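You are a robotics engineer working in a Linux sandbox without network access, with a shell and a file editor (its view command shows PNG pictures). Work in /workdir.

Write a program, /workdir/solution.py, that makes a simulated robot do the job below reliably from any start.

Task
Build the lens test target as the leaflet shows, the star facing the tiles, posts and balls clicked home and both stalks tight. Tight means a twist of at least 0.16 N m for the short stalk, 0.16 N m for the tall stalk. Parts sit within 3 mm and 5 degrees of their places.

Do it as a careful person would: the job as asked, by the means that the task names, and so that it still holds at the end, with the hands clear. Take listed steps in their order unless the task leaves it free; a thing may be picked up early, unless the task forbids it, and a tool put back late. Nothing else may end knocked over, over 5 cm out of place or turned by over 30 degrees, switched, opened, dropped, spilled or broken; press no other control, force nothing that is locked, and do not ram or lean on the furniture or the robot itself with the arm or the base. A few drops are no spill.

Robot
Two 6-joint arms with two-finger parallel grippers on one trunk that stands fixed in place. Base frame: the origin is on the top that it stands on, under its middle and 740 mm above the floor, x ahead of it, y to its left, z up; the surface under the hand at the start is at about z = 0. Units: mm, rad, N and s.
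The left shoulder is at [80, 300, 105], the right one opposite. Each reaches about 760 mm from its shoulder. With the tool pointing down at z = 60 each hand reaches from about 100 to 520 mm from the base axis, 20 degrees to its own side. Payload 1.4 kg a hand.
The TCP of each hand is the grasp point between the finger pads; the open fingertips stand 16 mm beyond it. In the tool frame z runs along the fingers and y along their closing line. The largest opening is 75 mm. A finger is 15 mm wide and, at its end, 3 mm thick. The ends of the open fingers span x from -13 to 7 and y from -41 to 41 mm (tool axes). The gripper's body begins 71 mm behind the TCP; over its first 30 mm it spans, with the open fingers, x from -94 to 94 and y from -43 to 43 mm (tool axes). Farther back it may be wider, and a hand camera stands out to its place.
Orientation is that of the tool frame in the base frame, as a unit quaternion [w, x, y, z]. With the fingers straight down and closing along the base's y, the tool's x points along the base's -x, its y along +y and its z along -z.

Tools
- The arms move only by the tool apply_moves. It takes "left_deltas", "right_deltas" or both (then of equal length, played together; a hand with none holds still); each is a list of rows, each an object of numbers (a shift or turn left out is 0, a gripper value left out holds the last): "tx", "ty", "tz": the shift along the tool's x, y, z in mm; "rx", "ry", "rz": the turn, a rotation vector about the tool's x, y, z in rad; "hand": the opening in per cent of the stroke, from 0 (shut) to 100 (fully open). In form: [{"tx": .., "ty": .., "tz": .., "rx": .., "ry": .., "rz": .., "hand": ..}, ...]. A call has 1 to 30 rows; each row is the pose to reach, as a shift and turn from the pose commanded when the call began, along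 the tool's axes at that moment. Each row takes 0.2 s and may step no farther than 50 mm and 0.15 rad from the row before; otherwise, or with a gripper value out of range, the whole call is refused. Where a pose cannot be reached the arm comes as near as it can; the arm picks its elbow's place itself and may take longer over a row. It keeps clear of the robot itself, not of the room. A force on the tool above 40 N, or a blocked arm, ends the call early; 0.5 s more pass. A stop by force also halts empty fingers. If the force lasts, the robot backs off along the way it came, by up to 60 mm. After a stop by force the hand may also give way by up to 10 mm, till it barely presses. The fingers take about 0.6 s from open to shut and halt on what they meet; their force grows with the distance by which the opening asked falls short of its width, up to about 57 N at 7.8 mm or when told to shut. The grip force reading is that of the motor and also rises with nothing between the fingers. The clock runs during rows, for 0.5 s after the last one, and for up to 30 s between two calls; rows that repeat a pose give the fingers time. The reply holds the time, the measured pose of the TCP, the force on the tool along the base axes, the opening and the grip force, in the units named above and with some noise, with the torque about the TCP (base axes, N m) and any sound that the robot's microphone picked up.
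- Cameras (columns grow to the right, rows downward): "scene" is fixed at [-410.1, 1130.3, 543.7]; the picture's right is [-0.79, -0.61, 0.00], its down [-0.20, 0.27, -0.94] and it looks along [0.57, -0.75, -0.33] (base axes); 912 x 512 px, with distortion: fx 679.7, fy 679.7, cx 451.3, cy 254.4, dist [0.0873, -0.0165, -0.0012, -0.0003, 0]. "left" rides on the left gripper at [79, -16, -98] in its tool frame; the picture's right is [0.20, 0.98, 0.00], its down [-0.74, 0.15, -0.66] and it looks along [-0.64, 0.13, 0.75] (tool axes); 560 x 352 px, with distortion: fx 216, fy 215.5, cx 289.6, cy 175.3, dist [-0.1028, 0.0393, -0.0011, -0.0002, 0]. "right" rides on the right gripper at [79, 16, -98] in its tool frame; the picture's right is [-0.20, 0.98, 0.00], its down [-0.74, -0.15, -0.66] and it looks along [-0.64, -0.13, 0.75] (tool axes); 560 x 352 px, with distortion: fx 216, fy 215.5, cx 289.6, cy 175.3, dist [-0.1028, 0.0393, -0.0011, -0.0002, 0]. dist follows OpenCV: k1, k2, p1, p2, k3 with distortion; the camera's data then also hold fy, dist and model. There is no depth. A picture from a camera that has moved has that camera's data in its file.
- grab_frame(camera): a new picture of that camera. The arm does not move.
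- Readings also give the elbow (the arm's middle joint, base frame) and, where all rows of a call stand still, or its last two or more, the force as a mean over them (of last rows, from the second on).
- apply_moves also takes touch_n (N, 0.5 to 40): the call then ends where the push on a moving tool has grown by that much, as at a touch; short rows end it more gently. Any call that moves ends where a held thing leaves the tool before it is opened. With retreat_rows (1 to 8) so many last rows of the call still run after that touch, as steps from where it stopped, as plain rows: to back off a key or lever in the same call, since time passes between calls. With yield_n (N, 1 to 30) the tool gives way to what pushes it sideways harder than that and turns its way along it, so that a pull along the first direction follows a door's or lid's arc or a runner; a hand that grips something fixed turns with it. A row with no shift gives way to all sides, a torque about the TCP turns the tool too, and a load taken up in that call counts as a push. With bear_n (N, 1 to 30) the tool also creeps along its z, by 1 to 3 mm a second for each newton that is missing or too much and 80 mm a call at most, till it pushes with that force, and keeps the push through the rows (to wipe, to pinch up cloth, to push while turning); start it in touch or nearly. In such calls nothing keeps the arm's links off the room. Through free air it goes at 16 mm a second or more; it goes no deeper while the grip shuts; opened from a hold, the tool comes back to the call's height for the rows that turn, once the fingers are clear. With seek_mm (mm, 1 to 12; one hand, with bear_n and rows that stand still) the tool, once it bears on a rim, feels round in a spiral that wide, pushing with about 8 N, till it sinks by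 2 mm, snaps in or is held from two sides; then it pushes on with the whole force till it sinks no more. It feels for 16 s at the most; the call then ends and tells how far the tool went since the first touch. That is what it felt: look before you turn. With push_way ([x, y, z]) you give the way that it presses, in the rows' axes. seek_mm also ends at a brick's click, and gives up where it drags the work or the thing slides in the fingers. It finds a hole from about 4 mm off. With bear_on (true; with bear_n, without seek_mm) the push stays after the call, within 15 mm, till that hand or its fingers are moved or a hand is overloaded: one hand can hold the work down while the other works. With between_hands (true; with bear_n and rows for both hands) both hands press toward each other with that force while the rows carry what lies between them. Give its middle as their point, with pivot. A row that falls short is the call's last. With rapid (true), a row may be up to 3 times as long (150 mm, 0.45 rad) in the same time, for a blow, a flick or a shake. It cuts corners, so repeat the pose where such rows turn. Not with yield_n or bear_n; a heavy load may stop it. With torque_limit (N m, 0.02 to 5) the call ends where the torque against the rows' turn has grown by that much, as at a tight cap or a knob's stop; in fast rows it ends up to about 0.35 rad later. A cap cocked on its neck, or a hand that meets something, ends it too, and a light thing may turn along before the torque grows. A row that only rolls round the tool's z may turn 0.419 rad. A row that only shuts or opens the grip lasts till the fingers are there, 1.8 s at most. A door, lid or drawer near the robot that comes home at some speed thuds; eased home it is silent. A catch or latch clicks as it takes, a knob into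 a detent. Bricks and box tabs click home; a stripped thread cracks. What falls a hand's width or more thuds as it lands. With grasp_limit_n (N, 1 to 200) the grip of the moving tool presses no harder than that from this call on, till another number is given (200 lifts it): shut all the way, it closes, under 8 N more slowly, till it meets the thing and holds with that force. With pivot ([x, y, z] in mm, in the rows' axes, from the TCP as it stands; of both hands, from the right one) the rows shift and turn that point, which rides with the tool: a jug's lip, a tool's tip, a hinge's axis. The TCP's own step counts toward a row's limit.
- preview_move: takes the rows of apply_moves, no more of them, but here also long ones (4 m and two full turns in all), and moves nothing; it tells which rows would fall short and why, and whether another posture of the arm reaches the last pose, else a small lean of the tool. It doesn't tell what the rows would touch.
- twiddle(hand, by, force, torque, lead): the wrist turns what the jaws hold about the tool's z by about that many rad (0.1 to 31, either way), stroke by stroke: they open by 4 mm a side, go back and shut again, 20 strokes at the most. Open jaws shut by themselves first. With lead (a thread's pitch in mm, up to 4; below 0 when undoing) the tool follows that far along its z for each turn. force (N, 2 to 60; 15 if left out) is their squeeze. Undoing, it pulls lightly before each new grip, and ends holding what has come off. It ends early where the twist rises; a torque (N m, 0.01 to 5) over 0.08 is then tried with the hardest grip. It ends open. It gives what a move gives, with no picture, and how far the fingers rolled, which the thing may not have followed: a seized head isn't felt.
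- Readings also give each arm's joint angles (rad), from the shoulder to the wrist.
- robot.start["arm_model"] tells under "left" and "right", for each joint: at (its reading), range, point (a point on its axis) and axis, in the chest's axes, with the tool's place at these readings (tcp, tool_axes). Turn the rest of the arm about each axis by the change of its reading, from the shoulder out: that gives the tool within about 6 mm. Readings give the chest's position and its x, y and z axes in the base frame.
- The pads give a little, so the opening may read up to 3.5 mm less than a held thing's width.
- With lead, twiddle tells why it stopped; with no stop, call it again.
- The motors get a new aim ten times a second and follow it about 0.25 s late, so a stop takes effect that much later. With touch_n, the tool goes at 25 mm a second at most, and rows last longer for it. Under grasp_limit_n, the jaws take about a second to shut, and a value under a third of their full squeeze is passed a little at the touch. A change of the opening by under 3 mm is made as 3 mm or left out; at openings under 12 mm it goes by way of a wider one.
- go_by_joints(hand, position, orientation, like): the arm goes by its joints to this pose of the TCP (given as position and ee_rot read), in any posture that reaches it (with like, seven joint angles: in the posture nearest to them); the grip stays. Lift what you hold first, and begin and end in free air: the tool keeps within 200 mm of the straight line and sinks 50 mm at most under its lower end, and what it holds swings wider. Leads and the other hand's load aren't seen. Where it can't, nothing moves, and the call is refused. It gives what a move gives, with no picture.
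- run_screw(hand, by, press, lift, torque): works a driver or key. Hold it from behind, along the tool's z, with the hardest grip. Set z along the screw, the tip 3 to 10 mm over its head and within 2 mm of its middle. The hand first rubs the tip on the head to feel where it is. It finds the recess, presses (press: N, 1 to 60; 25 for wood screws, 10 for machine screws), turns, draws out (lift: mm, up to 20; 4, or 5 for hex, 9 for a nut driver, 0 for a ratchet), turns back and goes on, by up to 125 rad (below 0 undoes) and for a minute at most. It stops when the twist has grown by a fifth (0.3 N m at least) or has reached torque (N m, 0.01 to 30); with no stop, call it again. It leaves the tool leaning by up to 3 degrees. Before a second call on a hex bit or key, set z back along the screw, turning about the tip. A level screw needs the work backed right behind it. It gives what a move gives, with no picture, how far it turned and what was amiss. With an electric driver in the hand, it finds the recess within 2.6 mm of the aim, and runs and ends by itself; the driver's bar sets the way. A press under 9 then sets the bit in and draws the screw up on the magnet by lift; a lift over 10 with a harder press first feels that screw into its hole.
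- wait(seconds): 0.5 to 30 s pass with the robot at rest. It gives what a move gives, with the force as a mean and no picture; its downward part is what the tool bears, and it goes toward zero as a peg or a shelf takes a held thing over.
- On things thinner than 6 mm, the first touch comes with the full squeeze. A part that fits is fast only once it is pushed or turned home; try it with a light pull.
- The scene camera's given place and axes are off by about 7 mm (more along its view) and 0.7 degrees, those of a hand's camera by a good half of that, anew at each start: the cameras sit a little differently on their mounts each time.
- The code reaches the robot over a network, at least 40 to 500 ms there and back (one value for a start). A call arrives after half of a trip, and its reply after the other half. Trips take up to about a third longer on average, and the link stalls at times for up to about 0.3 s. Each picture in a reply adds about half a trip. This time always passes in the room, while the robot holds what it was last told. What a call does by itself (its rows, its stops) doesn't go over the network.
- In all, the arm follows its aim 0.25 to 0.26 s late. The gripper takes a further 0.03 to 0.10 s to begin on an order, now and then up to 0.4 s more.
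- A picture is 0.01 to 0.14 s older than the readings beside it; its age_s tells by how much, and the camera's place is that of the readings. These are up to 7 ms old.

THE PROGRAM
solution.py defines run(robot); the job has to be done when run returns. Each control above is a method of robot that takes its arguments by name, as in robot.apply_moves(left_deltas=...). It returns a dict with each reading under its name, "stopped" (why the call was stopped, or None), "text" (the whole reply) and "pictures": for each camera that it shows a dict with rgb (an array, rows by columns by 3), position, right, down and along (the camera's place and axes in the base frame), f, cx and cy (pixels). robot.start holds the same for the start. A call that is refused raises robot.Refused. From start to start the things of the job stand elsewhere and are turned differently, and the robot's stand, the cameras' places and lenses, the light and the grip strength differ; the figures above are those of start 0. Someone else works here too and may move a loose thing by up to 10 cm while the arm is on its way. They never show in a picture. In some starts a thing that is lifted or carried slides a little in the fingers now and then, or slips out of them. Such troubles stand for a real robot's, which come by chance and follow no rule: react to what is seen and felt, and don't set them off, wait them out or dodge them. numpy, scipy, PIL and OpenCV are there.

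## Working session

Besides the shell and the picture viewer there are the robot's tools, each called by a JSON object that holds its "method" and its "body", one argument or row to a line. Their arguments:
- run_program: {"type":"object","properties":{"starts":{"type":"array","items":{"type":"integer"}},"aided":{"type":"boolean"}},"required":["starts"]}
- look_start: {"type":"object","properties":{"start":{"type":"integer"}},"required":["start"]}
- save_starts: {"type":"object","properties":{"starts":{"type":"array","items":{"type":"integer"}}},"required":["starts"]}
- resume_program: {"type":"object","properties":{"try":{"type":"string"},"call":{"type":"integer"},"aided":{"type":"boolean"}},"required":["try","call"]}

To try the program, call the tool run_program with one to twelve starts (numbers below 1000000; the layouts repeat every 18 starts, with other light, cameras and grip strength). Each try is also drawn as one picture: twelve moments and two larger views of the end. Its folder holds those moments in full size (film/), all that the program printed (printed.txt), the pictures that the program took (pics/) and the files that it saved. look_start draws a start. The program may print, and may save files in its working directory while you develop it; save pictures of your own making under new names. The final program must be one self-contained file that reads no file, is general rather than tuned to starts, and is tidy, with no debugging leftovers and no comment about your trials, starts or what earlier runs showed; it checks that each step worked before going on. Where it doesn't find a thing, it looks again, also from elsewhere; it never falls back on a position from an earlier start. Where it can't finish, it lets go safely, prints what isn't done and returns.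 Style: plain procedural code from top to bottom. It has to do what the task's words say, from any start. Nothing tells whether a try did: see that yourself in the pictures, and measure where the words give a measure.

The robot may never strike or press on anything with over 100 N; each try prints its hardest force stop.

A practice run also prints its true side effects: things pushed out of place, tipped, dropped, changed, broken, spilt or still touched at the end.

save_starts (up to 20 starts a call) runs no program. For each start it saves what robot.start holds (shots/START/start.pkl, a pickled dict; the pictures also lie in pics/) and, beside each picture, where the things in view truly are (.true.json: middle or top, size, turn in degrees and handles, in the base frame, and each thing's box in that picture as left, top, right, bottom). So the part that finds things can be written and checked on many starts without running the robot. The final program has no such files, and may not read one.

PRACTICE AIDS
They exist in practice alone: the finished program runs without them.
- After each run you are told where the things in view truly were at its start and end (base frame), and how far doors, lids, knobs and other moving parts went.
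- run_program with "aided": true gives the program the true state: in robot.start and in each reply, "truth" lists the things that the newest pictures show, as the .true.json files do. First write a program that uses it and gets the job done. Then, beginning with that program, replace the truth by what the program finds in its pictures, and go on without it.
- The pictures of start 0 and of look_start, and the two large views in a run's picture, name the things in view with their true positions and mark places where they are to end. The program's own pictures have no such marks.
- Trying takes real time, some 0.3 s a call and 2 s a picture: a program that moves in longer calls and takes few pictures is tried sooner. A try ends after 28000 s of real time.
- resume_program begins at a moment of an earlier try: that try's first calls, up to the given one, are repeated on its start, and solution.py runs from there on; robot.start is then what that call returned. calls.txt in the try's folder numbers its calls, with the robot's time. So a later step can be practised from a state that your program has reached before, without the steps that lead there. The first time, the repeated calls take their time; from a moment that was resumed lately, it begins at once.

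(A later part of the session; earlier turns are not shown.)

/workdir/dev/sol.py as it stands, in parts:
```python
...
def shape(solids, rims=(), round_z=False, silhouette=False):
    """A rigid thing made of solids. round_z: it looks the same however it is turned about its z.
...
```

{"method": "run_program", "body": {
  "starts": [84,85,86,87,88,89,90,91,92,93,94,95]
}}

```text
start 84: the program ran to its end; ended at 1534 s after 848 calls; force stops 0; side effects: none; picture: runs/043_start84/film.png
truly, at the start (base frame, mm): target base middle [380.0, 30.0, 24.0], turned -90.0 degrees; white tile middle [483.0, 391.0, 17.0], turned 176.0 degrees; grey tile middle [285.0, 307.0, 17.0], turned -24.0 degrees; black tile middle [426.0, 442.0, 17.0], turned -124.0 degrees; teal tile middle [440.0, 293.0, 17.0], turned 110.0 degrees; purple tile middle [471.0, 240.0, 17.0], turned -116.0 degrees; yellow tile middle [219.0, 268.0, 17.0], turned -85.0 degrees; red tile middle [425.0, 370.0, 17.0], turned -111.0 degrees; green tile middle [189.0, 167.0, 15.0], turned 120.0 degrees; blue tile middle [357.0, 426.0, 17.0], turned -171.0 degrees; star chart middle [482.0, -240.0, 59.0], turned -90.0 degrees; orange rail middle [196.0, -23.0, 14.0], turned 79.0 degrees; focus ramp middle [381.0, -392.0, 42.0], turned -152.0 degrees; grooved post middle [420.0, -170.0, 74.0], turned -90.0 degrees; grooved post middle [420.0, -235.0, 74.0], turned -90.0 degrees; short stalk middle [331.0, -293.0, 18.0], turned -74.0 degrees
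truly, at the end (base frame, mm): target base middle [380.0, 30.0, 24.0], turned -90.0 degrees; white tile middle [398.0, 77.0, 30.0], turned -180.0 degrees; grey tile middle [398.0, 30.0, 30.0], turned -90.0 degrees; black tile middle [398.0, -16.0, 30.0], turned -180.0 degrees; teal tile middle [352.0, 76.0, 30.0], turned 90.0 degrees; purple tile middle [352.0, 30.0, 30.0], turned -90.0 degrees; yellow tile middle [352.0, -15.0, 30.0], turned 0.0 degrees; red tile middle [306.0, 76.0, 30.0], turned 180.0 degrees; green tile middle [306.0, 30.0, 30.0], turned 0.0 degrees; blue tile middle [307.0, -16.0, 30.0], turned -90.0 degrees; star chart middle [460.0, 30.0, 93.0], turned -90.0 degrees; orange rail middle [460.0, 29.0, 152.0], turned 90.0 degrees; focus ramp middle [345.0, -84.0, 55.0], turned -90.0 degrees; grooved post middle [460.0, 115.0, 94.0], turned -89.0 degrees; grooved post middle [460.0, -55.0, 94.0], turned -90.0 degrees; short stalk middle [312.0, 143.0, 55.0], turned 35.0 degrees
The short stalk took a twist of 0.32 N m.
While working on the tall stalk: the fingers did not get the tall stalk.
The tall stalk took a twist of 0.34 N m.
The lens test target is built.

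start 85: the program ran to its end; ended at 1446 s after 869 calls; force stops 0; side effects: none; picture: runs/043_start85/film.png
truly, at the start (base frame, mm): target base middle [373.0, 16.0, 24.0], turned -90.0 degrees; white tile middle [460.0, 386.0, 17.0], turned 23.0 degrees; grey tile middle [224.0, 314.0, 17.0], turned 49.0 degrees; black tile middle [357.0, 403.0, 17.0], turned -135.0 degrees; teal tile middle [235.0, 225.0, 17.0], turned -58.0 degrees; purple tile middle [388.0, 215.0, 17.0], turned 171.0 degrees; yellow tile middle [245.0, 403.0, 17.0], turned -62.0 degrees; red tile middle [438.0, 447.0, 13.0], turned 0.0 degrees; green tile middle [472.0, 282.0, 17.0], turned 20.0 degrees; blue tile middle [493.0, 328.0, 17.0], turned 6.0 degrees; star chart middle [476.0, -254.0, 59.0], turned -90.0 degrees; orange rail middle [187.0, -23.0, 14.0], turned -72.0 degrees; focus ramp middle [343.0, -345.0, 42.0], turned 32.0 degrees; grooved post middle [413.0, -184.0, 74.0], turned -90.0 degrees; grooved post middle [414.0, -249.0, 74.0], turned -90.0 degrees; short stalk middle [314.0, -193.0, 18.0], turned -57.0 degrees
truly, at the end (base frame, mm): target base middle [372.0, 16.0, 24.0], turned -90.0 degrees; white tile middle [390.0, 63.0, 30.0], turned 0.0 degrees; grey tile middle [390.0, 17.0, 30.0], turned 1.0 degrees; black tile middle [390.0, -29.0, 30.0], turned -180.0 degrees; teal tile middle [344.0, 62.0, 30.0], turned -90.0 degrees; purple tile middle [344.0, 16.0, 30.0], turned -179.0 degrees; yellow tile middle [345.0, -30.0, 30.0], turned 0.0 degrees; red tile middle [298.0, 62.0, 30.0], turned -180.0 degrees; green tile middle [298.0, 16.0, 30.0], turned -89.0 degrees; blue tile middle [298.0, -31.0, 30.0], turned 90.0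 degrees; star chart middle [452.0, 17.0, 93.0], turned -90.0 degrees; orange rail middle [452.0, 18.0, 152.0], turned -90.0 degrees; focus ramp middle [338.0, -98.0, 55.0], turned -89.0 degrees; grooved post middle [452.0, 102.0, 94.0], turned -89.0 degrees; grooved post middle [453.0, -68.0, 94.0], turned -88.0 degrees; short stalk middle [303.0, 129.0, 55.0], turned -12.0 degrees
The short stalk took a twist of 0.32 N m.
The tall stalk took a twist of 0.33 N m.
The lens test target is built.

start 86: the program ran to its end; ended at 1505 s after 893 calls; force stops 0; side effects: none; picture: runs/043_start86/film.png
truly, at the start (base frame, mm): target base middle [380.0, 30.0, 24.0], turned -90.0 degrees; white tile middle [527.0, 349.0, 14.0], turned -166.0 degrees; grey tile middle [287.0, 307.0, 17.0], turned -137.0 degrees; black tile middle [359.0, 233.0, 17.0], turned -103.0 degrees; teal tile middle [199.0, 199.0, 17.0], turned 32.0 degrees; purple tile middle [425.0, 222.0, 17.0], turned 171.0 degrees; yellow tile middle [190.0, 424.0, 16.0], turned -44.0 degrees; red tile middle [475.0, 306.0, 17.0], turned 103.0 degrees; green tile middle [395.0, 283.0, 17.0], turned -165.0 degrees; blue tile middle [399.0, 464.0, 13.0], turned -171.0 degrees; star chart middle [482.0, -240.0, 59.0], turned -90.0 degrees; focus ramp middle [342.0, -369.0, 42.0], turned 67.0 degrees; grooved post middle [420.0, -170.0, 74.0], turned -90.0 degrees; grooved post middle [420.0, -235.0, 74.0], turned -90.0 degrees; short stalk middle [345.0, -170.0, 35.0], turned -90.0 degrees; mirror ball middle [208.0, -204.0, 25.0], turned -83.0 degrees
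truly, at the end (base frame, mm): target base middle [380.0, 30.0, 24.0], turned -90.0 degrees; white tile middle [398.0, 76.0, 30.0], turned 90.0 degrees; grey tile middle [398.0, 30.0, 30.0], turned -180.0 degrees; black tile middle [398.0, -16.0, 30.0], turned -90.0 degrees; teal tile middle [352.0, 76.0, 30.0], turned -90.0 degrees; purple tile middle [352.0, 30.0, 30.0], turned -179.0 degrees; yellow tile middle [352.0, -16.0, 30.0], turned -179.0 degrees; red tile middle [306.0, 76.0, 30.0], turned 0.0 degrees; green tile middle [306.0, 30.0, 30.0], turned 90.0 degrees; blue tile middle [306.0, -16.0, 30.0], turned 90.0 degrees; star chart middle [460.0, 30.0, 93.0], turned -90.0 degrees; orange rail middle [459.0, 31.0, 152.0], turned -90.0 degrees; focus ramp middle [345.0, -84.0, 55.0], turned -90.0 degrees; grooved post middle [460.0, 115.0, 94.0], turned -89.0 degrees; grooved post middle [460.0, -55.0, 94.0], turned -90.0 degrees; short stalk middle [312.0, 143.0, 55.0], turned 90.0 degrees
The short stalk took a twist of 0.40 N m.
The tall stalk took a twist of 0.46 N m.
The lens test target is built.

start 87: the program ran to its end; ended at 1514 s after 875 calls; force stops 0; side effects: none; picture: runs/043_start87/film.png
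truly, at the start (base frame, mm): target base middle [380.0, 80.0, 24.0], turned -90.0 degrees; white tile middle [461.0, 505.0, 15.0], turned -39.0 degrees; grey tile middle [241.0, 461.0, 17.0], turned 171.0 degrees; black tile middle [374.0, 265.0, 17.0], turned 31.0 degrees; teal tile middle [410.0, 343.0, 17.0], turned 53.0 degrees; purple tile middle [445.0, 268.0, 17.0], turned -112.0 degrees; red tile middle [282.0, 266.0, 17.0], turned 145.0 degrees; green tile middle [512.0, 330.0, 17.0], turned -49.0 degrees; blue tile middle [481.0, 428.0, 17.0], turned 118.0 degrees; star chart middle [482.0, -190.0, 59.0], turned -90.0 degrees; orange rail middle [162.0, 57.0, 6.0], turned 83.0 degrees; focus ramp middle [314.0, -349.0, 42.0], turned -20.0 degrees; grooved post middle [420.0, -120.0, 74.0], turned -90.0 degrees; grooved post middle [420.0, -185.0, 74.0], turned -90.0 degrees; short stalk middle [345.0, -120.0, 35.0], turned -90.0 degrees; mirror ball middle [85.0, -77.0, 17.0], turned -115.0 degrees
truly, at the end (base frame, mm): target base middle [380.0, 80.0, 24.0], turned -90.0 degrees; white tile middle [398.0, 126.0, 30.0], turned -180.0 degrees; grey tile middle [398.0, 80.0, 30.0], turned 0.0 degrees; black tile middle [398.0, 34.0, 30.0], turned 1.0 degrees; teal tile middle [353.0, 126.0, 30.0], turned 0.0 degrees; purple tile middle [353.0, 80.0, 30.0], turned -90.0 degrees; yellow tile middle [353.0, 34.0, 30.0], turned 90.0 degrees; red tile middle [306.0, 126.0, 30.0], turned 0.0 degrees; green tile middle [306.0, 80.0, 30.0], turned -90.0 degrees; blue tile middle [306.0, 34.0, 30.0], turned 0.0 degrees; star chart middle [460.0, 79.0, 93.0], turned -90.0 degrees; orange rail middle [461.0, 79.0, 152.0], turned 90.0 degrees; focus ramp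 middle [345.0, -34.0, 55.0], turned -90.0 degrees; grooved post middle [460.0, 165.0, 94.0], turned -90.0 degrees; grooved post middle [460.0, -5.0, 94.0], turned -90.0 degrees; short stalk middle [312.0, 193.0, 55.0], turned -137.0 degrees
While working on the black tile: the black tile is not where it was.
The short stalk took a twist of 0.52 N m.
The tall stalk took a twist of 0.46 N m.
The lens test target is built.

start 88: the program ran to its end; ended at 1506 s after 886 calls; force stops 0; side effects: none; picture: runs/043_start88/film.png
truly, at the start (base frame, mm): target base middle [380.0, -70.0, 24.0], turned -90.0 degrees; white tile middle [470.0, 156.0, 17.0], turned -89.0 degrees; grey tile middle [125.0, 182.0, 9.0], turned 172.0 degrees; black tile middle [397.0, 345.0, 17.0], turned 143.0 degrees; teal tile middle [307.0, 149.0, 17.0], turned -153.0 degrees; purple tile middle [377.0, 146.0, 17.0], turned 56.0 degrees; yellow tile middle [257.0, 251.0, 17.0], turned -24.0 degrees; green tile middle [526.0, 180.0, 14.0], turned -65.0 degrees; blue tile middle [496.0, 309.0, 17.0], turned -109.0 degrees; star chart middle [482.0, -340.0, 59.0], turned -90.0 degrees; orange rail middle [250.0, -79.0, 14.0], turned 86.0 degrees; focus ramp middle [336.0, -322.0, 42.0], turned -70.0 degrees; grooved post middle [420.0, -270.0, 74.0], turned -90.0 degrees; grooved post middle [420.0, -335.0, 74.0], turned -90.0 degrees; short stalk middle [413.0, -527.0, 10.0], turned 143.0 degrees; mirror ball middle [226.0, -211.0, 25.0], turned -5.0 degrees
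truly, at the end (base frame, mm): target base middle [380.0, -70.0, 24.0], turned -90.0 degrees; white tile middle [398.0, -24.0, 30.0], turned -91.0 degrees; grey tile middle [398.0, -70.0, 30.0], turned 90.0 degrees; black tile middle [398.0, -117.0, 30.0], turned 90.0 degrees; teal tile middle [352.0, -24.0, 30.0], turned 179.0 degrees; purple tile middle [352.0, -70.0, 30.0], turned 0.0 degrees; yellow tile middle [353.0, -117.0, 30.0], turned -90.0 degrees; star chart middle [460.0, -71.0, 93.0], turned -90.0 degrees; orange rail middle [461.0, -71.0, 152.0], turned 90.0 degrees; focus ramp middle [345.0, -184.0, 55.0], turned -90.0 degrees; grooved post middle [460.0, 15.0, 94.0], turned -89.0 degrees; grooved post middle [460.0, -155.0, 94.0], turned -89.0 degrees; short stalk middle [312.0, 43.0, 55.0], turned -156.0 degrees; mirror ball middle [312.0, 43.0, 96.0], turned 85.0 degrees; tall stalk middle [385.0, 43.0, 73.0], turned -94.0 degrees; grey ball middle [385.0, 43.0, 131.0], turned 137.0 degrees
The short stalk took a twist of 0.45 N m.
The tall stalk took a twist of 0.57 N m.
The lens test target is built.

start 89: the program ran to its end; ended at 1742 s after 831 calls; force stops 0; side effects: none; picture: runs/043_start89/film.png
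truly, at the start (base frame, mm): target base middle [380.0, 80.0, 24.0], turned -90.0 degrees; white tile middle [494.0, 344.0, 17.0], turned 63.0 degrees; black tile middle [408.0, 375.0, 17.0], turned -140.0 degrees; teal tile middle [303.0, 266.0, 17.0], turned -169.0 degrees; purple tile middle [406.0, 280.0, 17.0], turned 10.0 degrees; yellow tile middle [306.0, 463.0, 17.0], turned -83.0 degrees; red tile middle [485.0, 436.0, 17.0], turned -166.0 degrees; green tile middle [456.0, 487.0, 17.0], turned -44.0 degrees; blue tile middle [401.0, 472.0, 17.0], turned -85.0 degrees; star chart middle [482.0, -190.0, 59.0], turned -90.0 degrees; orange rail middle [171.0, 145.0, 12.0], turned -129.0 degrees; focus ramp middle [341.0, -362.0, 40.0], turned 37.0 degrees; grooved post middle [420.0, -120.0, 74.0], turned -90.0 degrees; grooved post middle [420.0, -185.0, 74.0], turned -90.0 degrees; short stalk middle [323.0, -272.0, 18.0], turned -47.0 degrees; mirror ball middle [249.0, -272.0, 25.0], turned 40.0 degrees
truly, at the end (base frame, mm): target base middle [380.0, 80.0, 24.0], turned -90.0 degrees; white tile middle [399.0, 126.0, 30.0], turned 0.0 degrees; grey tile middle [398.0, 80.0, 30.0], turned 91.0 degrees; black tile middle [399.0, 34.0, 30.0], turned 180.0 degrees; teal tile middle [353.0, 126.0, 30.0], turned -180.0 degrees; purple tile middle [353.0, 80.0, 30.0], turned 0.0 degrees; yellow tile middle [353.0, 34.0, 30.0], turned 180.0 degrees; red tile middle [307.0, 127.0, 30.0], turned 90.0 degrees; green tile middle [307.0, 80.0, 30.0], turned 90.0 degrees; blue tile middle [307.0, 34.0, 30.0], turned -90.0 degrees; star chart middle [460.0, 80.0, 93.0], turned -90.0 degrees; orange rail middle [460.0, 79.0, 152.0], turned -90.0 degrees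; focus ramp middle [345.0, -34.0, 55.0], turned -90.0 degrees; grooved post middle [460.0, 165.0, 94.0], turned -90.0 degrees; grooved post middle [460.0, -5.0, 94.0], turned -89.0 degrees; short stalk middle [313.0, 193.0, 55.0], turned -5.0 degrees
While working on the white tile: the white tile is not where it was.
The short stalk took a twist of 0.60 N m.
The tall stalk took a twist of 0.39 N m.
The lens test target is built.

start 90: the program ran to its end; ended at 1427 s after 809 calls; force stops 0; side effects: none; picture: runs/043_start90/film.png
truly, at the start (base frame, mm): target base middle [380.0, 130.0, 24.0], turned -90.0 degrees; white tile middle [458.0, 528.0, 17.0], turned 34.0 degrees; grey tile middle [237.0, 502.0, 17.0], turned 172.0 degrees; black tile middle [396.0, 419.0, 17.0], turned 46.0 degrees; teal tile middle [342.0, 393.0, 17.0], turned -1.0 degrees; purple tile middle [479.0, 346.0, 17.0], turned 67.0 degrees; yellow tile middle [182.0, 414.0, 13.0], turned 172.0 degrees; red tile middle [507.0, 429.0, 17.0], turned -47.0 degrees; green tile middle [395.0, 366.0, 17.0], turned 35.0 degrees; blue tile middle [240.0, 277.0, 17.0], turned -86.0 degrees; star chart middle [482.0, -140.0, 59.0], turned -90.0 degrees; orange rail middle [209.0, 82.0, 14.0], turned 92.0 degrees; focus ramp middle [387.0, -313.0, 40.0], turned -5.0 degrees; grooved post middle [420.0, -70.0, 74.0], turned -90.0 degrees; grooved post middle [420.0, -135.0, 74.0], turned -90.0 degrees; short stalk middle [344.0, -96.0, 18.0], turned -26.0 degrees
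truly, at the end (base frame, mm): target base middle [380.0, 130.0, 24.0], turned -90.0 degrees; white tile middle [398.0, 176.0, 30.0], turned -90.0 degrees; grey tile middle [398.0, 130.0, 30.0], turned 90.0 degrees; black tile middle [398.0, 84.0, 30.0], turned -90.0 degrees; teal tile middle [352.0, 176.0, 30.0], turned 180.0 degrees; purple tile middle [352.0, 130.0, 30.0], turned -90.0 degrees; yellow tile middle [352.0, 84.0, 30.0], turned -179.0 degrees; red tile middle [306.0, 176.0, 30.0], turned -180.0 degrees; green tile middle [306.0, 130.0, 30.0], turned 90.0 degrees; blue tile middle [306.0, 84.0, 30.0], turned -89.0 degrees; star chart middle [460.0, 131.0, 93.0], turned -90.0 degrees; orange rail middle [461.0, 130.0, 152.0], turned 90.0 degrees; focus ramp middle [345.0, 16.0, 55.0], turned -90.0 degrees; grooved post middle [460.0, 215.0, 94.0], turned -89.0 degrees; grooved post middle [460.0, 45.0, 94.0], turned -90.0 degrees; short stalk middle [312.0, 243.0, 55.0], turned -170.0 degrees
The short stalk took a twist of 0.36 N m.
The tall stalk took a twist of 0.46 N m.
The lens test target is built.

start 91: the program ran to its end; ended at 1732 s after 895 calls; force stops 0; side effects: none; picture: runs/043_start91/film.png
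truly, at the start (base frame, mm): target base middle [380.0, -20.0, 24.0], turned -90.0 degrees; white tile middle [421.0, 333.0, 17.0], turned 170.0 degrees; grey tile middle [229.0, 356.0, 17.0], turned 113.0 degrees; black tile middle [525.0, 250.0, 14.0], turned 174.0 degrees; teal tile middle [261.0, 168.0, 17.0], turned -76.0 degrees; purple tile middle [486.0, 181.0, 17.0], turned 60.0 degrees; yellow tile middle [265.0, 224.0, 17.0], turned -94.0 degrees; red tile middle [354.0, 236.0, 17.0], turned -151.0 degrees; green tile middle [201.0, 152.0, 17.0], turned 133.0 degrees; blue tile middle [438.0, 406.0, 15.0], turned 47.0 degrees; star chart middle [482.0, -290.0, 59.0], turned -90.0 degrees; orange rail middle [219.0, -100.0, 14.0], turned -88.0 degrees; focus ramp middle [341.0, -393.0, 42.0], turned 104.0 degrees; grooved post middle [420.0, -220.0, 74.0], turned -90.0 degrees; grooved post middle [420.0, -287.0, 74.0], turned -87.0 degrees; short stalk middle [345.0, -220.0, 35.0], turned -90.0 degrees
truly, at the end (base frame, mm): target base middle [380.0, -20.0, 24.0], turned -90.0 degrees; white tile middle [398.0, 26.0, 30.0], turned -1.0 degrees; grey tile middle [399.0, -20.0, 30.0], turned -91.0 degrees; black tile middle [398.0, -66.0, 30.0], turned 0.0 degrees; teal tile middle [352.0, 26.0, 30.0], turned 0.0 degrees; purple tile middle [352.0, -20.0, 30.0], turned 180.0 degrees; yellow tile middle [352.0, -66.0, 30.0], turned 0.0 degrees; red tile middle [307.0, 26.0, 30.0], turned 180.0 degrees; green tile middle [306.0, -20.0, 30.0], turned 180.0 degrees; blue tile middle [306.0, -66.0, 30.0], turned 1.0 degrees; star chart middle [460.0, -20.0, 93.0], turned -90.0 degrees; orange rail middle [460.0, -19.0, 152.0], turned -90.0 degrees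; focus ramp middle [345.0, -134.0, 55.0], turned -90.0 degrees; grooved post middle [460.0, 65.0, 94.0], turned -89.0 degrees; grooved post middle [460.0, -105.0, 94.0], turned -90.0 degrees; mirror ball middle [312.0, 93.0, 96.0], turned 86.0 degrees
While working on the black tile: the black tile is not where it was.
While working on the black tile: the black tile is not where it was.
While working on the black tile: the black tile lies a little aside.
The short stalk took a twist of 0.53 N m.
The tall stalk took a twist of 0.43 N m.
The lens test target is built.

start 92: the program ran to its end; ended at 1378 s after 817 calls; force stops 0; side effects: none; picture: runs/043_start92/film.png
truly, at the start (base frame, mm): target base middle [380.0, -270.0, 24.0], turned -90.0 degrees; white tile middle [331.0, -84.0, 17.0], turned -70.0 degrees; grey tile middle [225.0, 95.0, 17.0], turned -42.0 degrees; black tile middle [357.0, -12.0, 17.0], turned 107.0 degrees; teal tile middle [224.0, -78.0, 17.0], turned 163.0 degrees; purple tile middle [499.0, -56.0, 17.0], turned -105.0 degrees; yellow tile middle [243.0, 42.0, 17.0], turned 25.0 degrees; red tile middle [231.0, -133.0, 17.0], turned 154.0 degrees; green tile middle [443.0, 139.0, 17.0], turned -62.0 degrees; blue tile middle [407.0, 1.0, 17.0], turned 140.0 degrees; star chart middle [482.0, -540.0, 59.0], turned -90.0 degrees; orange rail middle [184.0, -280.0, 13.0], turned 115.0 degrees; focus ramp middle [339.0, -650.0, 42.0], turned -178.0 degrees; grooved post middle [420.0, -470.0, 74.0], turned -90.0 degrees; grooved post middle [420.0, -535.0, 74.0], turned -90.0 degrees; short stalk middle [345.0, -470.0, 35.0], turned -90.0 degrees
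truly, at the end (base frame, mm): target base middle [380.0, -270.0, 24.0], turned -90.0 degrees; white tile middle [399.0, -224.0, 30.0], turned 180.0 degrees; grey tile middle [398.0, -270.0, 30.0], turned 90.0 degrees; black tile middle [398.0, -316.0, 30.0], turned 90.0 degrees; teal tile middle [352.0, -224.0, 30.0], turned -180.0 degrees; purple tile middle [352.0, -270.0, 30.0], turned 0.0 degrees; yellow tile middle [353.0, -316.0, 30.0], turned -90.0 degrees; red tile middle [306.0, -224.0, 30.0], turned 90.0 degrees; green tile middle [307.0, -270.0, 30.0], turned -90.0 degrees; blue tile middle [306.0, -316.0, 30.0], turned 90.0 degrees; star chart middle [460.0, -271.0, 93.0], turned -90.0 degrees; orange rail middle [460.0, -269.0, 152.0], turned 90.0 degrees; focus ramp middle [346.0, -384.0, 55.0], turned -90.0 degrees; grooved post middle [460.0, -185.0, 94.0], turned -90.0 degrees; grooved post middle [460.0, -355.0, 94.0], turned -89.0 degrees; short stalk middle [312.0, -157.0, 55.0], turned 91.0 degrees
The short stalk took a twist of 0.48 N m.
The tall stalk took a twist of 0.45 N m.
While working on the mirror ball: the mirror ball lies a little aside.
The lens test target is built.

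start 93: the program ran to its end; ended at 1574 s after 791 calls; force stops 0; side effects: none; picture: runs/043_start93/film.png
truly, at the start (base frame, mm): target base middle [380.0, 130.0, 24.0], turned -90.0 degrees; white tile middle [494.0, 440.0, 17.0], turned 69.0 degrees; grey tile middle [240.0, 445.0, 17.0], turned -98.0 degrees; black tile middle [403.0, 453.0, 17.0], turned 167.0 degrees; teal tile middle [481.0, 514.0, 17.0], turned -101.0 degrees; purple tile middle [378.0, 337.0, 17.0], turned 79.0 degrees; yellow tile middle [127.0, 403.0, 9.0], turned -90.0 degrees; red tile middle [329.0, 335.0, 17.0], turned 101.0 degrees; green tile middle [274.0, 337.0, 17.0], turned 164.0 degrees; blue tile middle [414.0, 514.0, 17.0], turned -116.0 degrees; star chart middle [482.0, -140.0, 59.0], turned -90.0 degrees; orange rail middle [179.0, 152.0, 12.0], turned -60.0 degrees; focus ramp middle [350.0, -277.0, 42.0], turned 69.0 degrees; grooved post middle [420.0, -70.0, 74.0], turned -90.0 degrees; grooved post middle [420.0, -135.0, 74.0], turned -90.0 degrees; short stalk middle [345.0, -70.0, 35.0], turned -90.0 degrees
truly, at the end (base frame, mm): target base middle [380.0, 130.0, 24.0], turned -90.0 degrees; white tile middle [399.0, 176.0, 30.0], turned -1.0 degrees; grey tile middle [399.0, 130.0, 30.0], turned -179.0 degrees; black tile middle [399.0, 84.0, 30.0], turned 90.0 degrees; teal tile middle [353.0, 176.0, 30.0], turned 180.0 degrees; purple tile middle [353.0, 130.0, 30.0], turned 0.0 degrees; yellow tile middle [353.0, 84.0, 30.0], turned -90.0 degrees; red tile middle [306.0, 176.0, 30.0], turned -89.0 degrees; green tile middle [306.0, 130.0, 30.0], turned 90.0 degrees; blue tile middle [306.0, 84.0, 30.0], turned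 -90.0 degrees; star chart middle [460.0, 130.0, 93.0], turned -90.0 degrees; orange rail middle [460.0, 129.0, 152.0], turned 90.0 degrees; focus ramp middle [345.0, 16.0, 55.0], turned -90.0 degrees; grooved post middle [460.0, 215.0, 94.0], turned -90.0 degrees; grooved post middle [460.0, 45.0, 94.0], turned -90.0 degrees; short stalk middle [312.0, 243.0, 55.0], turned -33.0 degrees
The short stalk took a twist of 0.33 N m.
The tall stalk took a twist of 0.32 N m.
The lens test target is built.

start 94: the program ran to its end; ended at 1719 s after 906 calls; force stops 0; side effects: none; picture: runs/043_start94/film.png
truly, at the start (base frame, mm): target base middle [380.0, -20.0, 24.0], turned -90.0 degrees; white tile middle [473.0, 329.0, 17.0], turned 73.0 degrees; grey tile middle [244.0, 323.0, 17.0], turned 18.0 degrees; black tile middle [381.0, 389.0, 17.0], turned -51.0 degrees; teal tile middle [298.0, 182.0, 17.0], turned 48.0 degrees; purple tile middle [451.0, 180.0, 17.0], turned -73.0 degrees; yellow tile middle [179.0, 296.0, 13.0], turned 132.0 degrees; red tile middle [526.0, 243.0, 14.0], turned 36.0 degrees; green tile middle [401.0, 312.0, 17.0], turned 48.0 degrees; blue tile middle [387.0, 217.0, 17.0], turned -107.0 degrees; star chart middle [482.0, -290.0, 59.0], turned -90.0 degrees; orange rail middle [124.0, 23.0, 6.0], turned -87.0 degrees; focus ramp middle [335.0, -365.0, 42.0], turned -90.0 degrees; grooved post middle [420.0, -220.0, 74.0], turned -90.0 degrees; grooved post middle [420.0, -285.0, 74.0], turned -87.0 degrees; short stalk middle [345.0, -220.0, 35.0], turned -90.0 degrees
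truly, at the end (base frame, mm): target base middle [380.0, -20.0, 24.0], turned -90.0 degrees; white tile middle [398.0, 26.0, 30.0], turned -90.0 degrees; grey tile middle [398.0, -19.0, 30.0], turned 0.0 degrees; black tile middle [398.0, -66.0, 30.0], turned -90.0 degrees; teal tile middle [352.0, 26.0, 30.0], turned 90.0 degrees; purple tile middle [352.0, -20.0, 30.0], turned -90.0 degrees; yellow tile middle [352.0, -66.0, 30.0], turned -91.0 degrees; red tile middle [306.0, 26.0, 30.0], turned 0.0 degrees; green tile middle [306.0, -20.0, 30.0], turned 0.0 degrees; blue tile middle [306.0, -66.0, 30.0], turned -180.0 degrees; star chart middle [460.0, -20.0, 93.0], turned -90.0 degrees; orange rail middle [460.0, -19.0, 152.0], turned -90.0 degrees; focus ramp middle [345.0, -134.0, 55.0], turned -90.0 degrees; grooved post middle [460.0, 65.0, 94.0], turned -89.0 degrees; grooved post middle [460.0, -105.0, 94.0], turned -89.0 degrees; short stalk middle [312.0, 93.0, 55.0], turned 45.0 degrees
While working on the blue tile: the blue tile is not where it was.
The short stalk took a twist of 0.43 N m.
The tall stalk took a twist of 0.36 N m.
The lens test target is built.

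start 95: the program ran to its end; ended at 1675 s after 841 calls; force stops 0; side effects: none; picture: runs/043_start95/film.png
truly, at the start (base frame, mm): target base middle [380.0, 30.0, 24.0], turned -90.0 degrees; white tile middle [505.0, 424.0, 17.0], turned -108.0 degrees; grey tile middle [223.0, 254.0, 17.0], turned -27.0 degrees; black tile middle [238.0, 174.0, 17.0], turned 178.0 degrees; teal tile middle [513.0, 369.0, 17.0], turned 149.0 degrees; purple tile middle [443.0, 213.0, 17.0], turned -59.0 degrees; yellow tile middle [290.0, 255.0, 17.0], turned 170.0 degrees; red tile middle [363.0, 416.0, 17.0], turned 8.0 degrees; green tile middle [506.0, 288.0, 17.0], turned -105.0 degrees; blue tile middle [361.0, 329.0, 17.0], turned -133.0 degrees; star chart middle [482.0, -240.0, 59.0], turned -90.0 degrees; orange rail middle [200.0, 9.0, 14.0], turned -123.0 degrees; focus ramp middle [343.0, -325.0, 42.0], turned 88.0 degrees; grooved post middle [420.0, -170.0, 74.0], turned -90.0 degrees; grooved post middle [420.0, -235.0, 74.0], turned -90.0 degrees; short stalk middle [345.0, -170.0, 35.0], turned -90.0 degrees
truly, at the end (base frame, mm): target base middle [380.0, 30.0, 24.0], turned -90.0 degrees; white tile middle [399.0, 76.0, 30.0], turned 90.0 degrees; grey tile middle [398.0, 30.0, 30.0], turned 1.0 degrees; black tile middle [398.0, -15.0, 30.0], turned -180.0 degrees; teal tile middle [353.0, 76.0, 30.0], turned 90.0 degrees; purple tile middle [353.0, 31.0, 30.0], turned -90.0 degrees; yellow tile middle [353.0, -16.0, 30.0], turned -90.0 degrees; red tile middle [307.0, 76.0, 30.0], turned -90.0 degrees; green tile middle [306.0, 30.0, 30.0], turned -180.0 degrees; blue tile middle [307.0, -16.0, 30.0], turned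 -90.0 degrees; star chart middle [461.0, 29.0, 93.0], turned -90.0 degrees; orange rail middle [460.0, 31.0, 152.0], turned -90.0 degrees; focus ramp middle [345.0, -84.0, 55.0], turned -90.0 degrees; grooved post middle [460.0, 115.0, 94.0], turned -89.0 degrees; grooved post middle [460.0, -55.0, 94.0], turned -90.0 degrees; short stalk middle [312.0, 143.0, 55.0], turned 57.0 degrees
The short stalk took a twist of 0.43 N m.
The tall stalk took a twist of 0.33 N m.
The lens test target is built.
```

```bash
cd /workdir; cp -r src src_043; cd dev; export OMP_NUM_THREADS=1; python3 endv.py 043; ls -la /tmp/a.png; cat endv.py
```

```text
-rw-r--r-- 1 agent agent 7259091 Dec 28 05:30 /tmp/a.png
import sys,glob,cv2,numpy as np
rows=[]
for r in sys.argv[1:]:
    for d in sorted(glob.glob(f'/workdir/runs/{r}*/')):
        fs=sorted(glob.glob(d+'pics/*.png')+glob.glob(d+'pics/*.jpg'),key=lambda f:int(f.split('/')[-1].split('_')[0]))
        fs=[f for f in fs if 'scene' not in f][-4:]
        ims=[cv2.resize(cv2.imread(f)[20:250,110:450],None,fx=1.15,fy=1.15) for f in fs]
        im=np.hstack(ims);cv2.putText(im,d.split('/')[-2],(3,14),0,0.5,(0,255,255),1);rows.append(im)
cv2.imwrite('/tmp/a.png',np.vstack(rows))
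```

```bash
cd /workdir/dev; python3 -c "
import cv2
im=cv2.imread('/tmp/a.png');print(im.shape)
h=im.shape[0]//2
cv2.imwrite('/tmp/a1.png',im[:h]);cv2.imwrite('/tmp/a2.png',im[h:])"
```

```text
(3168, 1564, 3)
```

View /tmp/a1.png

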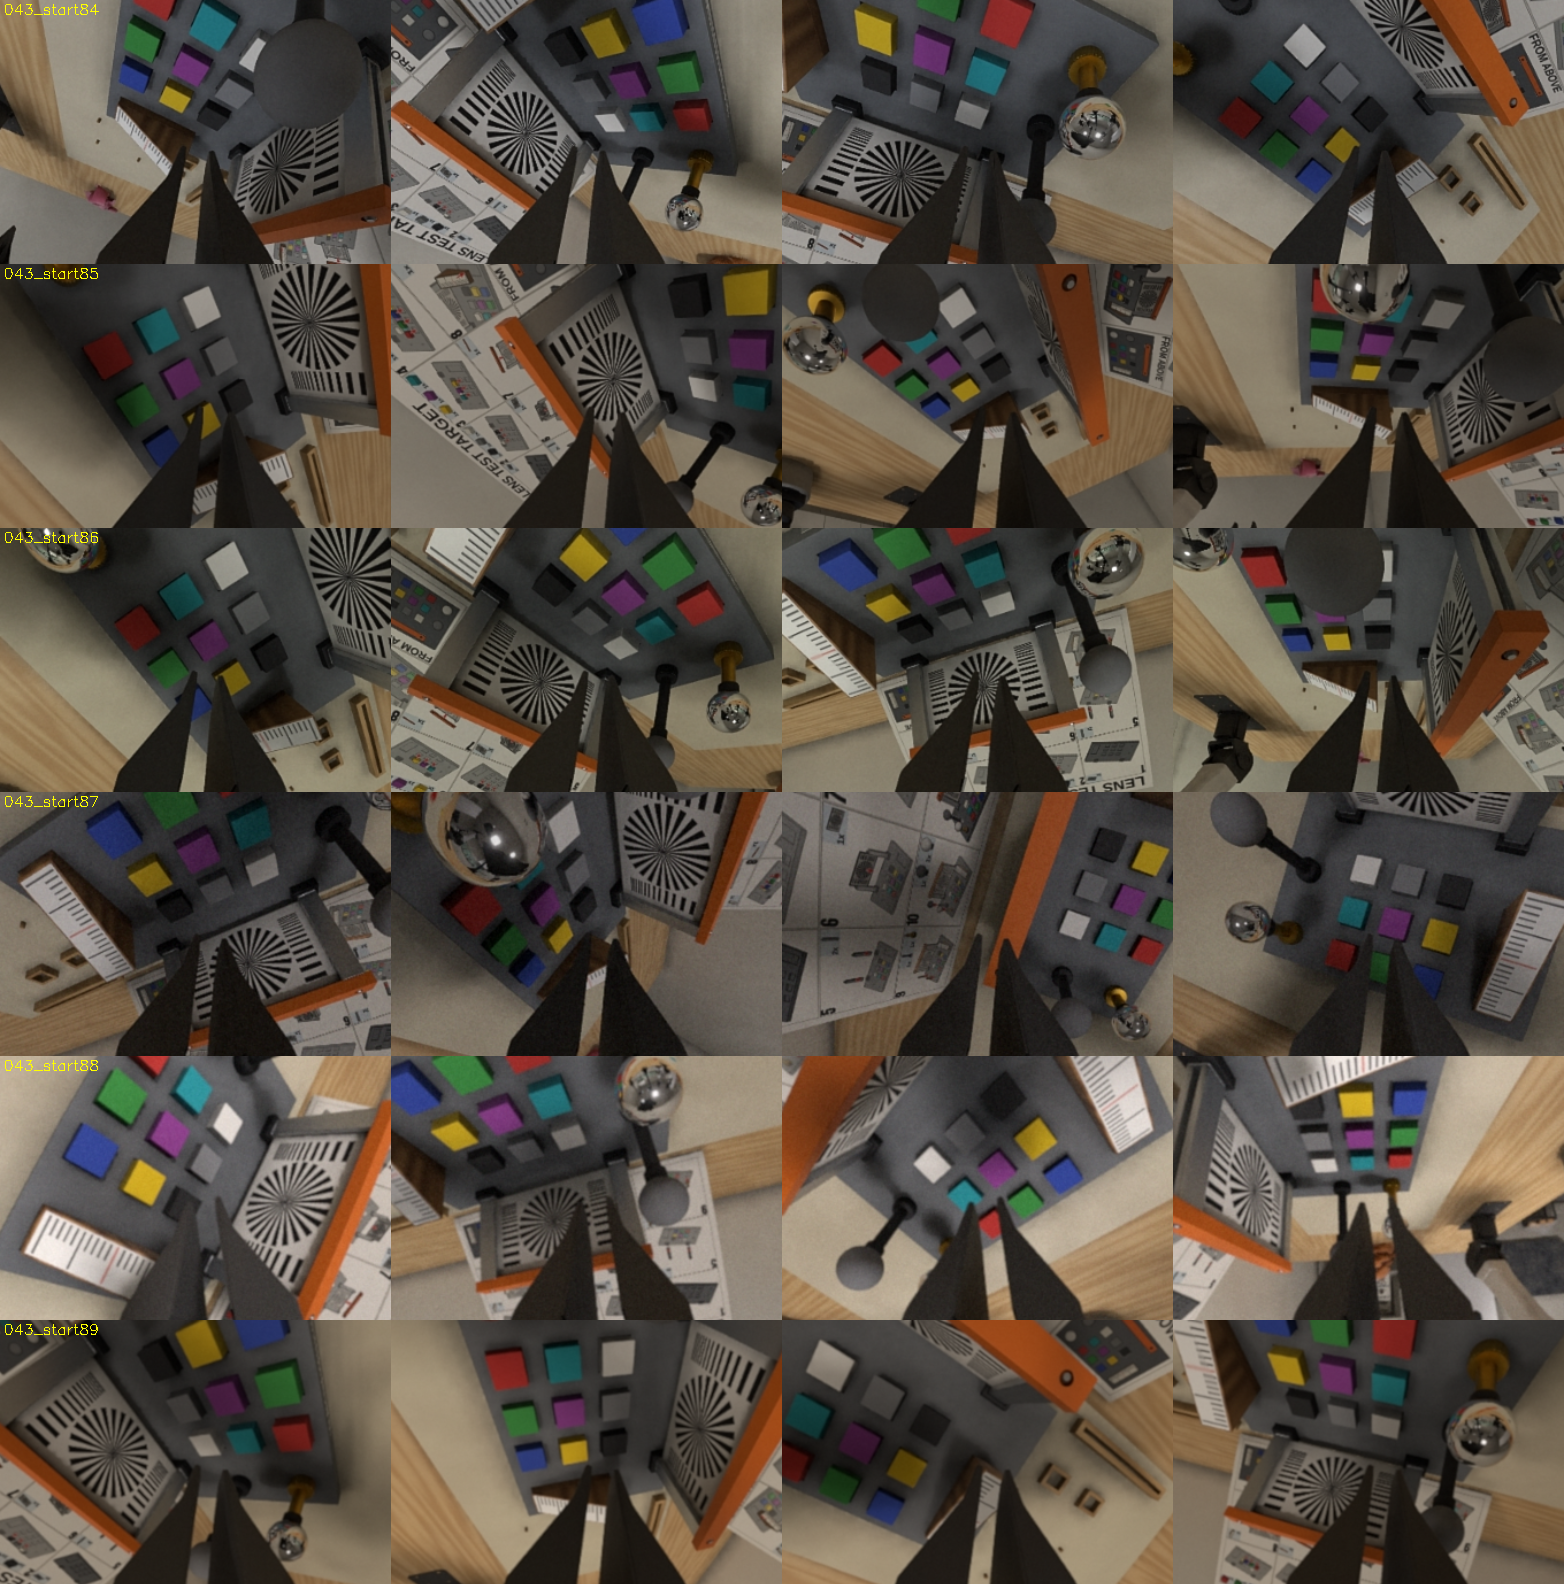

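View /tmp/a2.png

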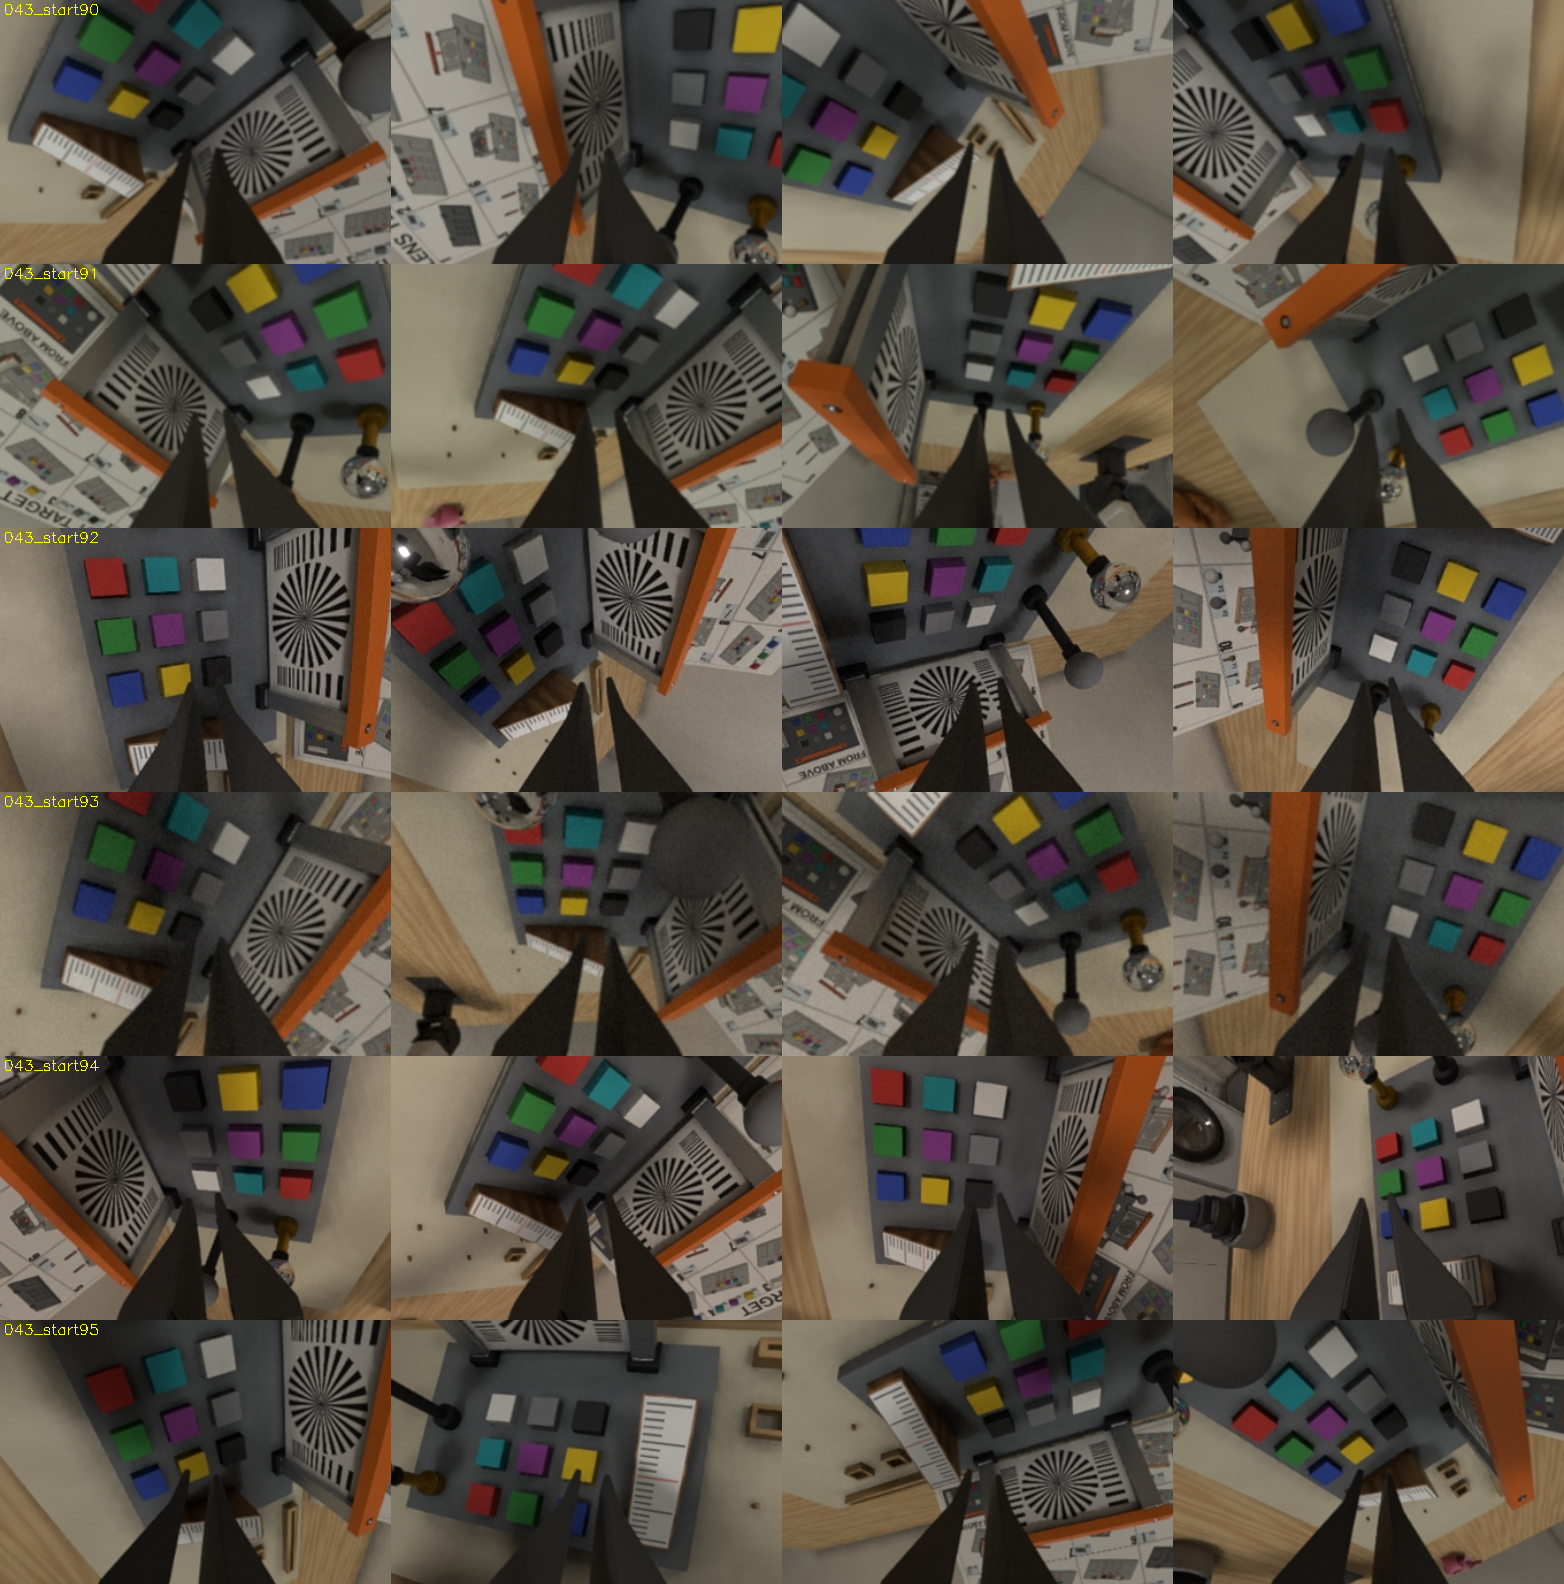

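```bash
cd /workdir/dev; cat build.py; python3 build.py final; wc /workdir/solution.py; awk 'length>140' /workdir/solution.py | wc -l; grep -n -i -E "trace|_save|pickle|open\(|# dev|truth|debug|start [0-9]|trial" /workdir/solution.py | head -20
```

```text
import glob,sys,os,re
src=''.join(open(f).read().rstrip('\n')+'\n' if i==0 else '\n\n'+open(f).read().strip('\n')+'\n' for i,f in enumerate(sorted(glob.glob('/workdir/src/[0-9]*.py'))))
open('/workdir/dev/sol.py','w').write(src+'\n\ndef trace(*a,**k): pass\n')
if sys.argv[1:]==['final']:
    out=''.join(l for l in src.splitlines(True) if not l.rstrip().endswith('# dev'))
    open('/workdir/solution.py','w').write(out)
elif len(sys.argv)>1:
    open('/workdir/solution.py','w').write(src+''.join('\n\n'+open('/workdir/dev/'+t).read() for t in sys.argv[1:]))
  2475  17015 130516 /workdir/solution.py
0
856:def retrace(world, arm, rows, **options):
1236:        index = np.argmax([np.trace(slope @ arm.doubt @ slope.T) for slope in slopes])
2270:        reply = retrace(world, arm, rows, **({"torque_limit": 0.18} if turned > 3 else {}))
2275:        retrace(world, arm, rows[::-1])
2359:        retrace(world, arm, rows[::-2])
```

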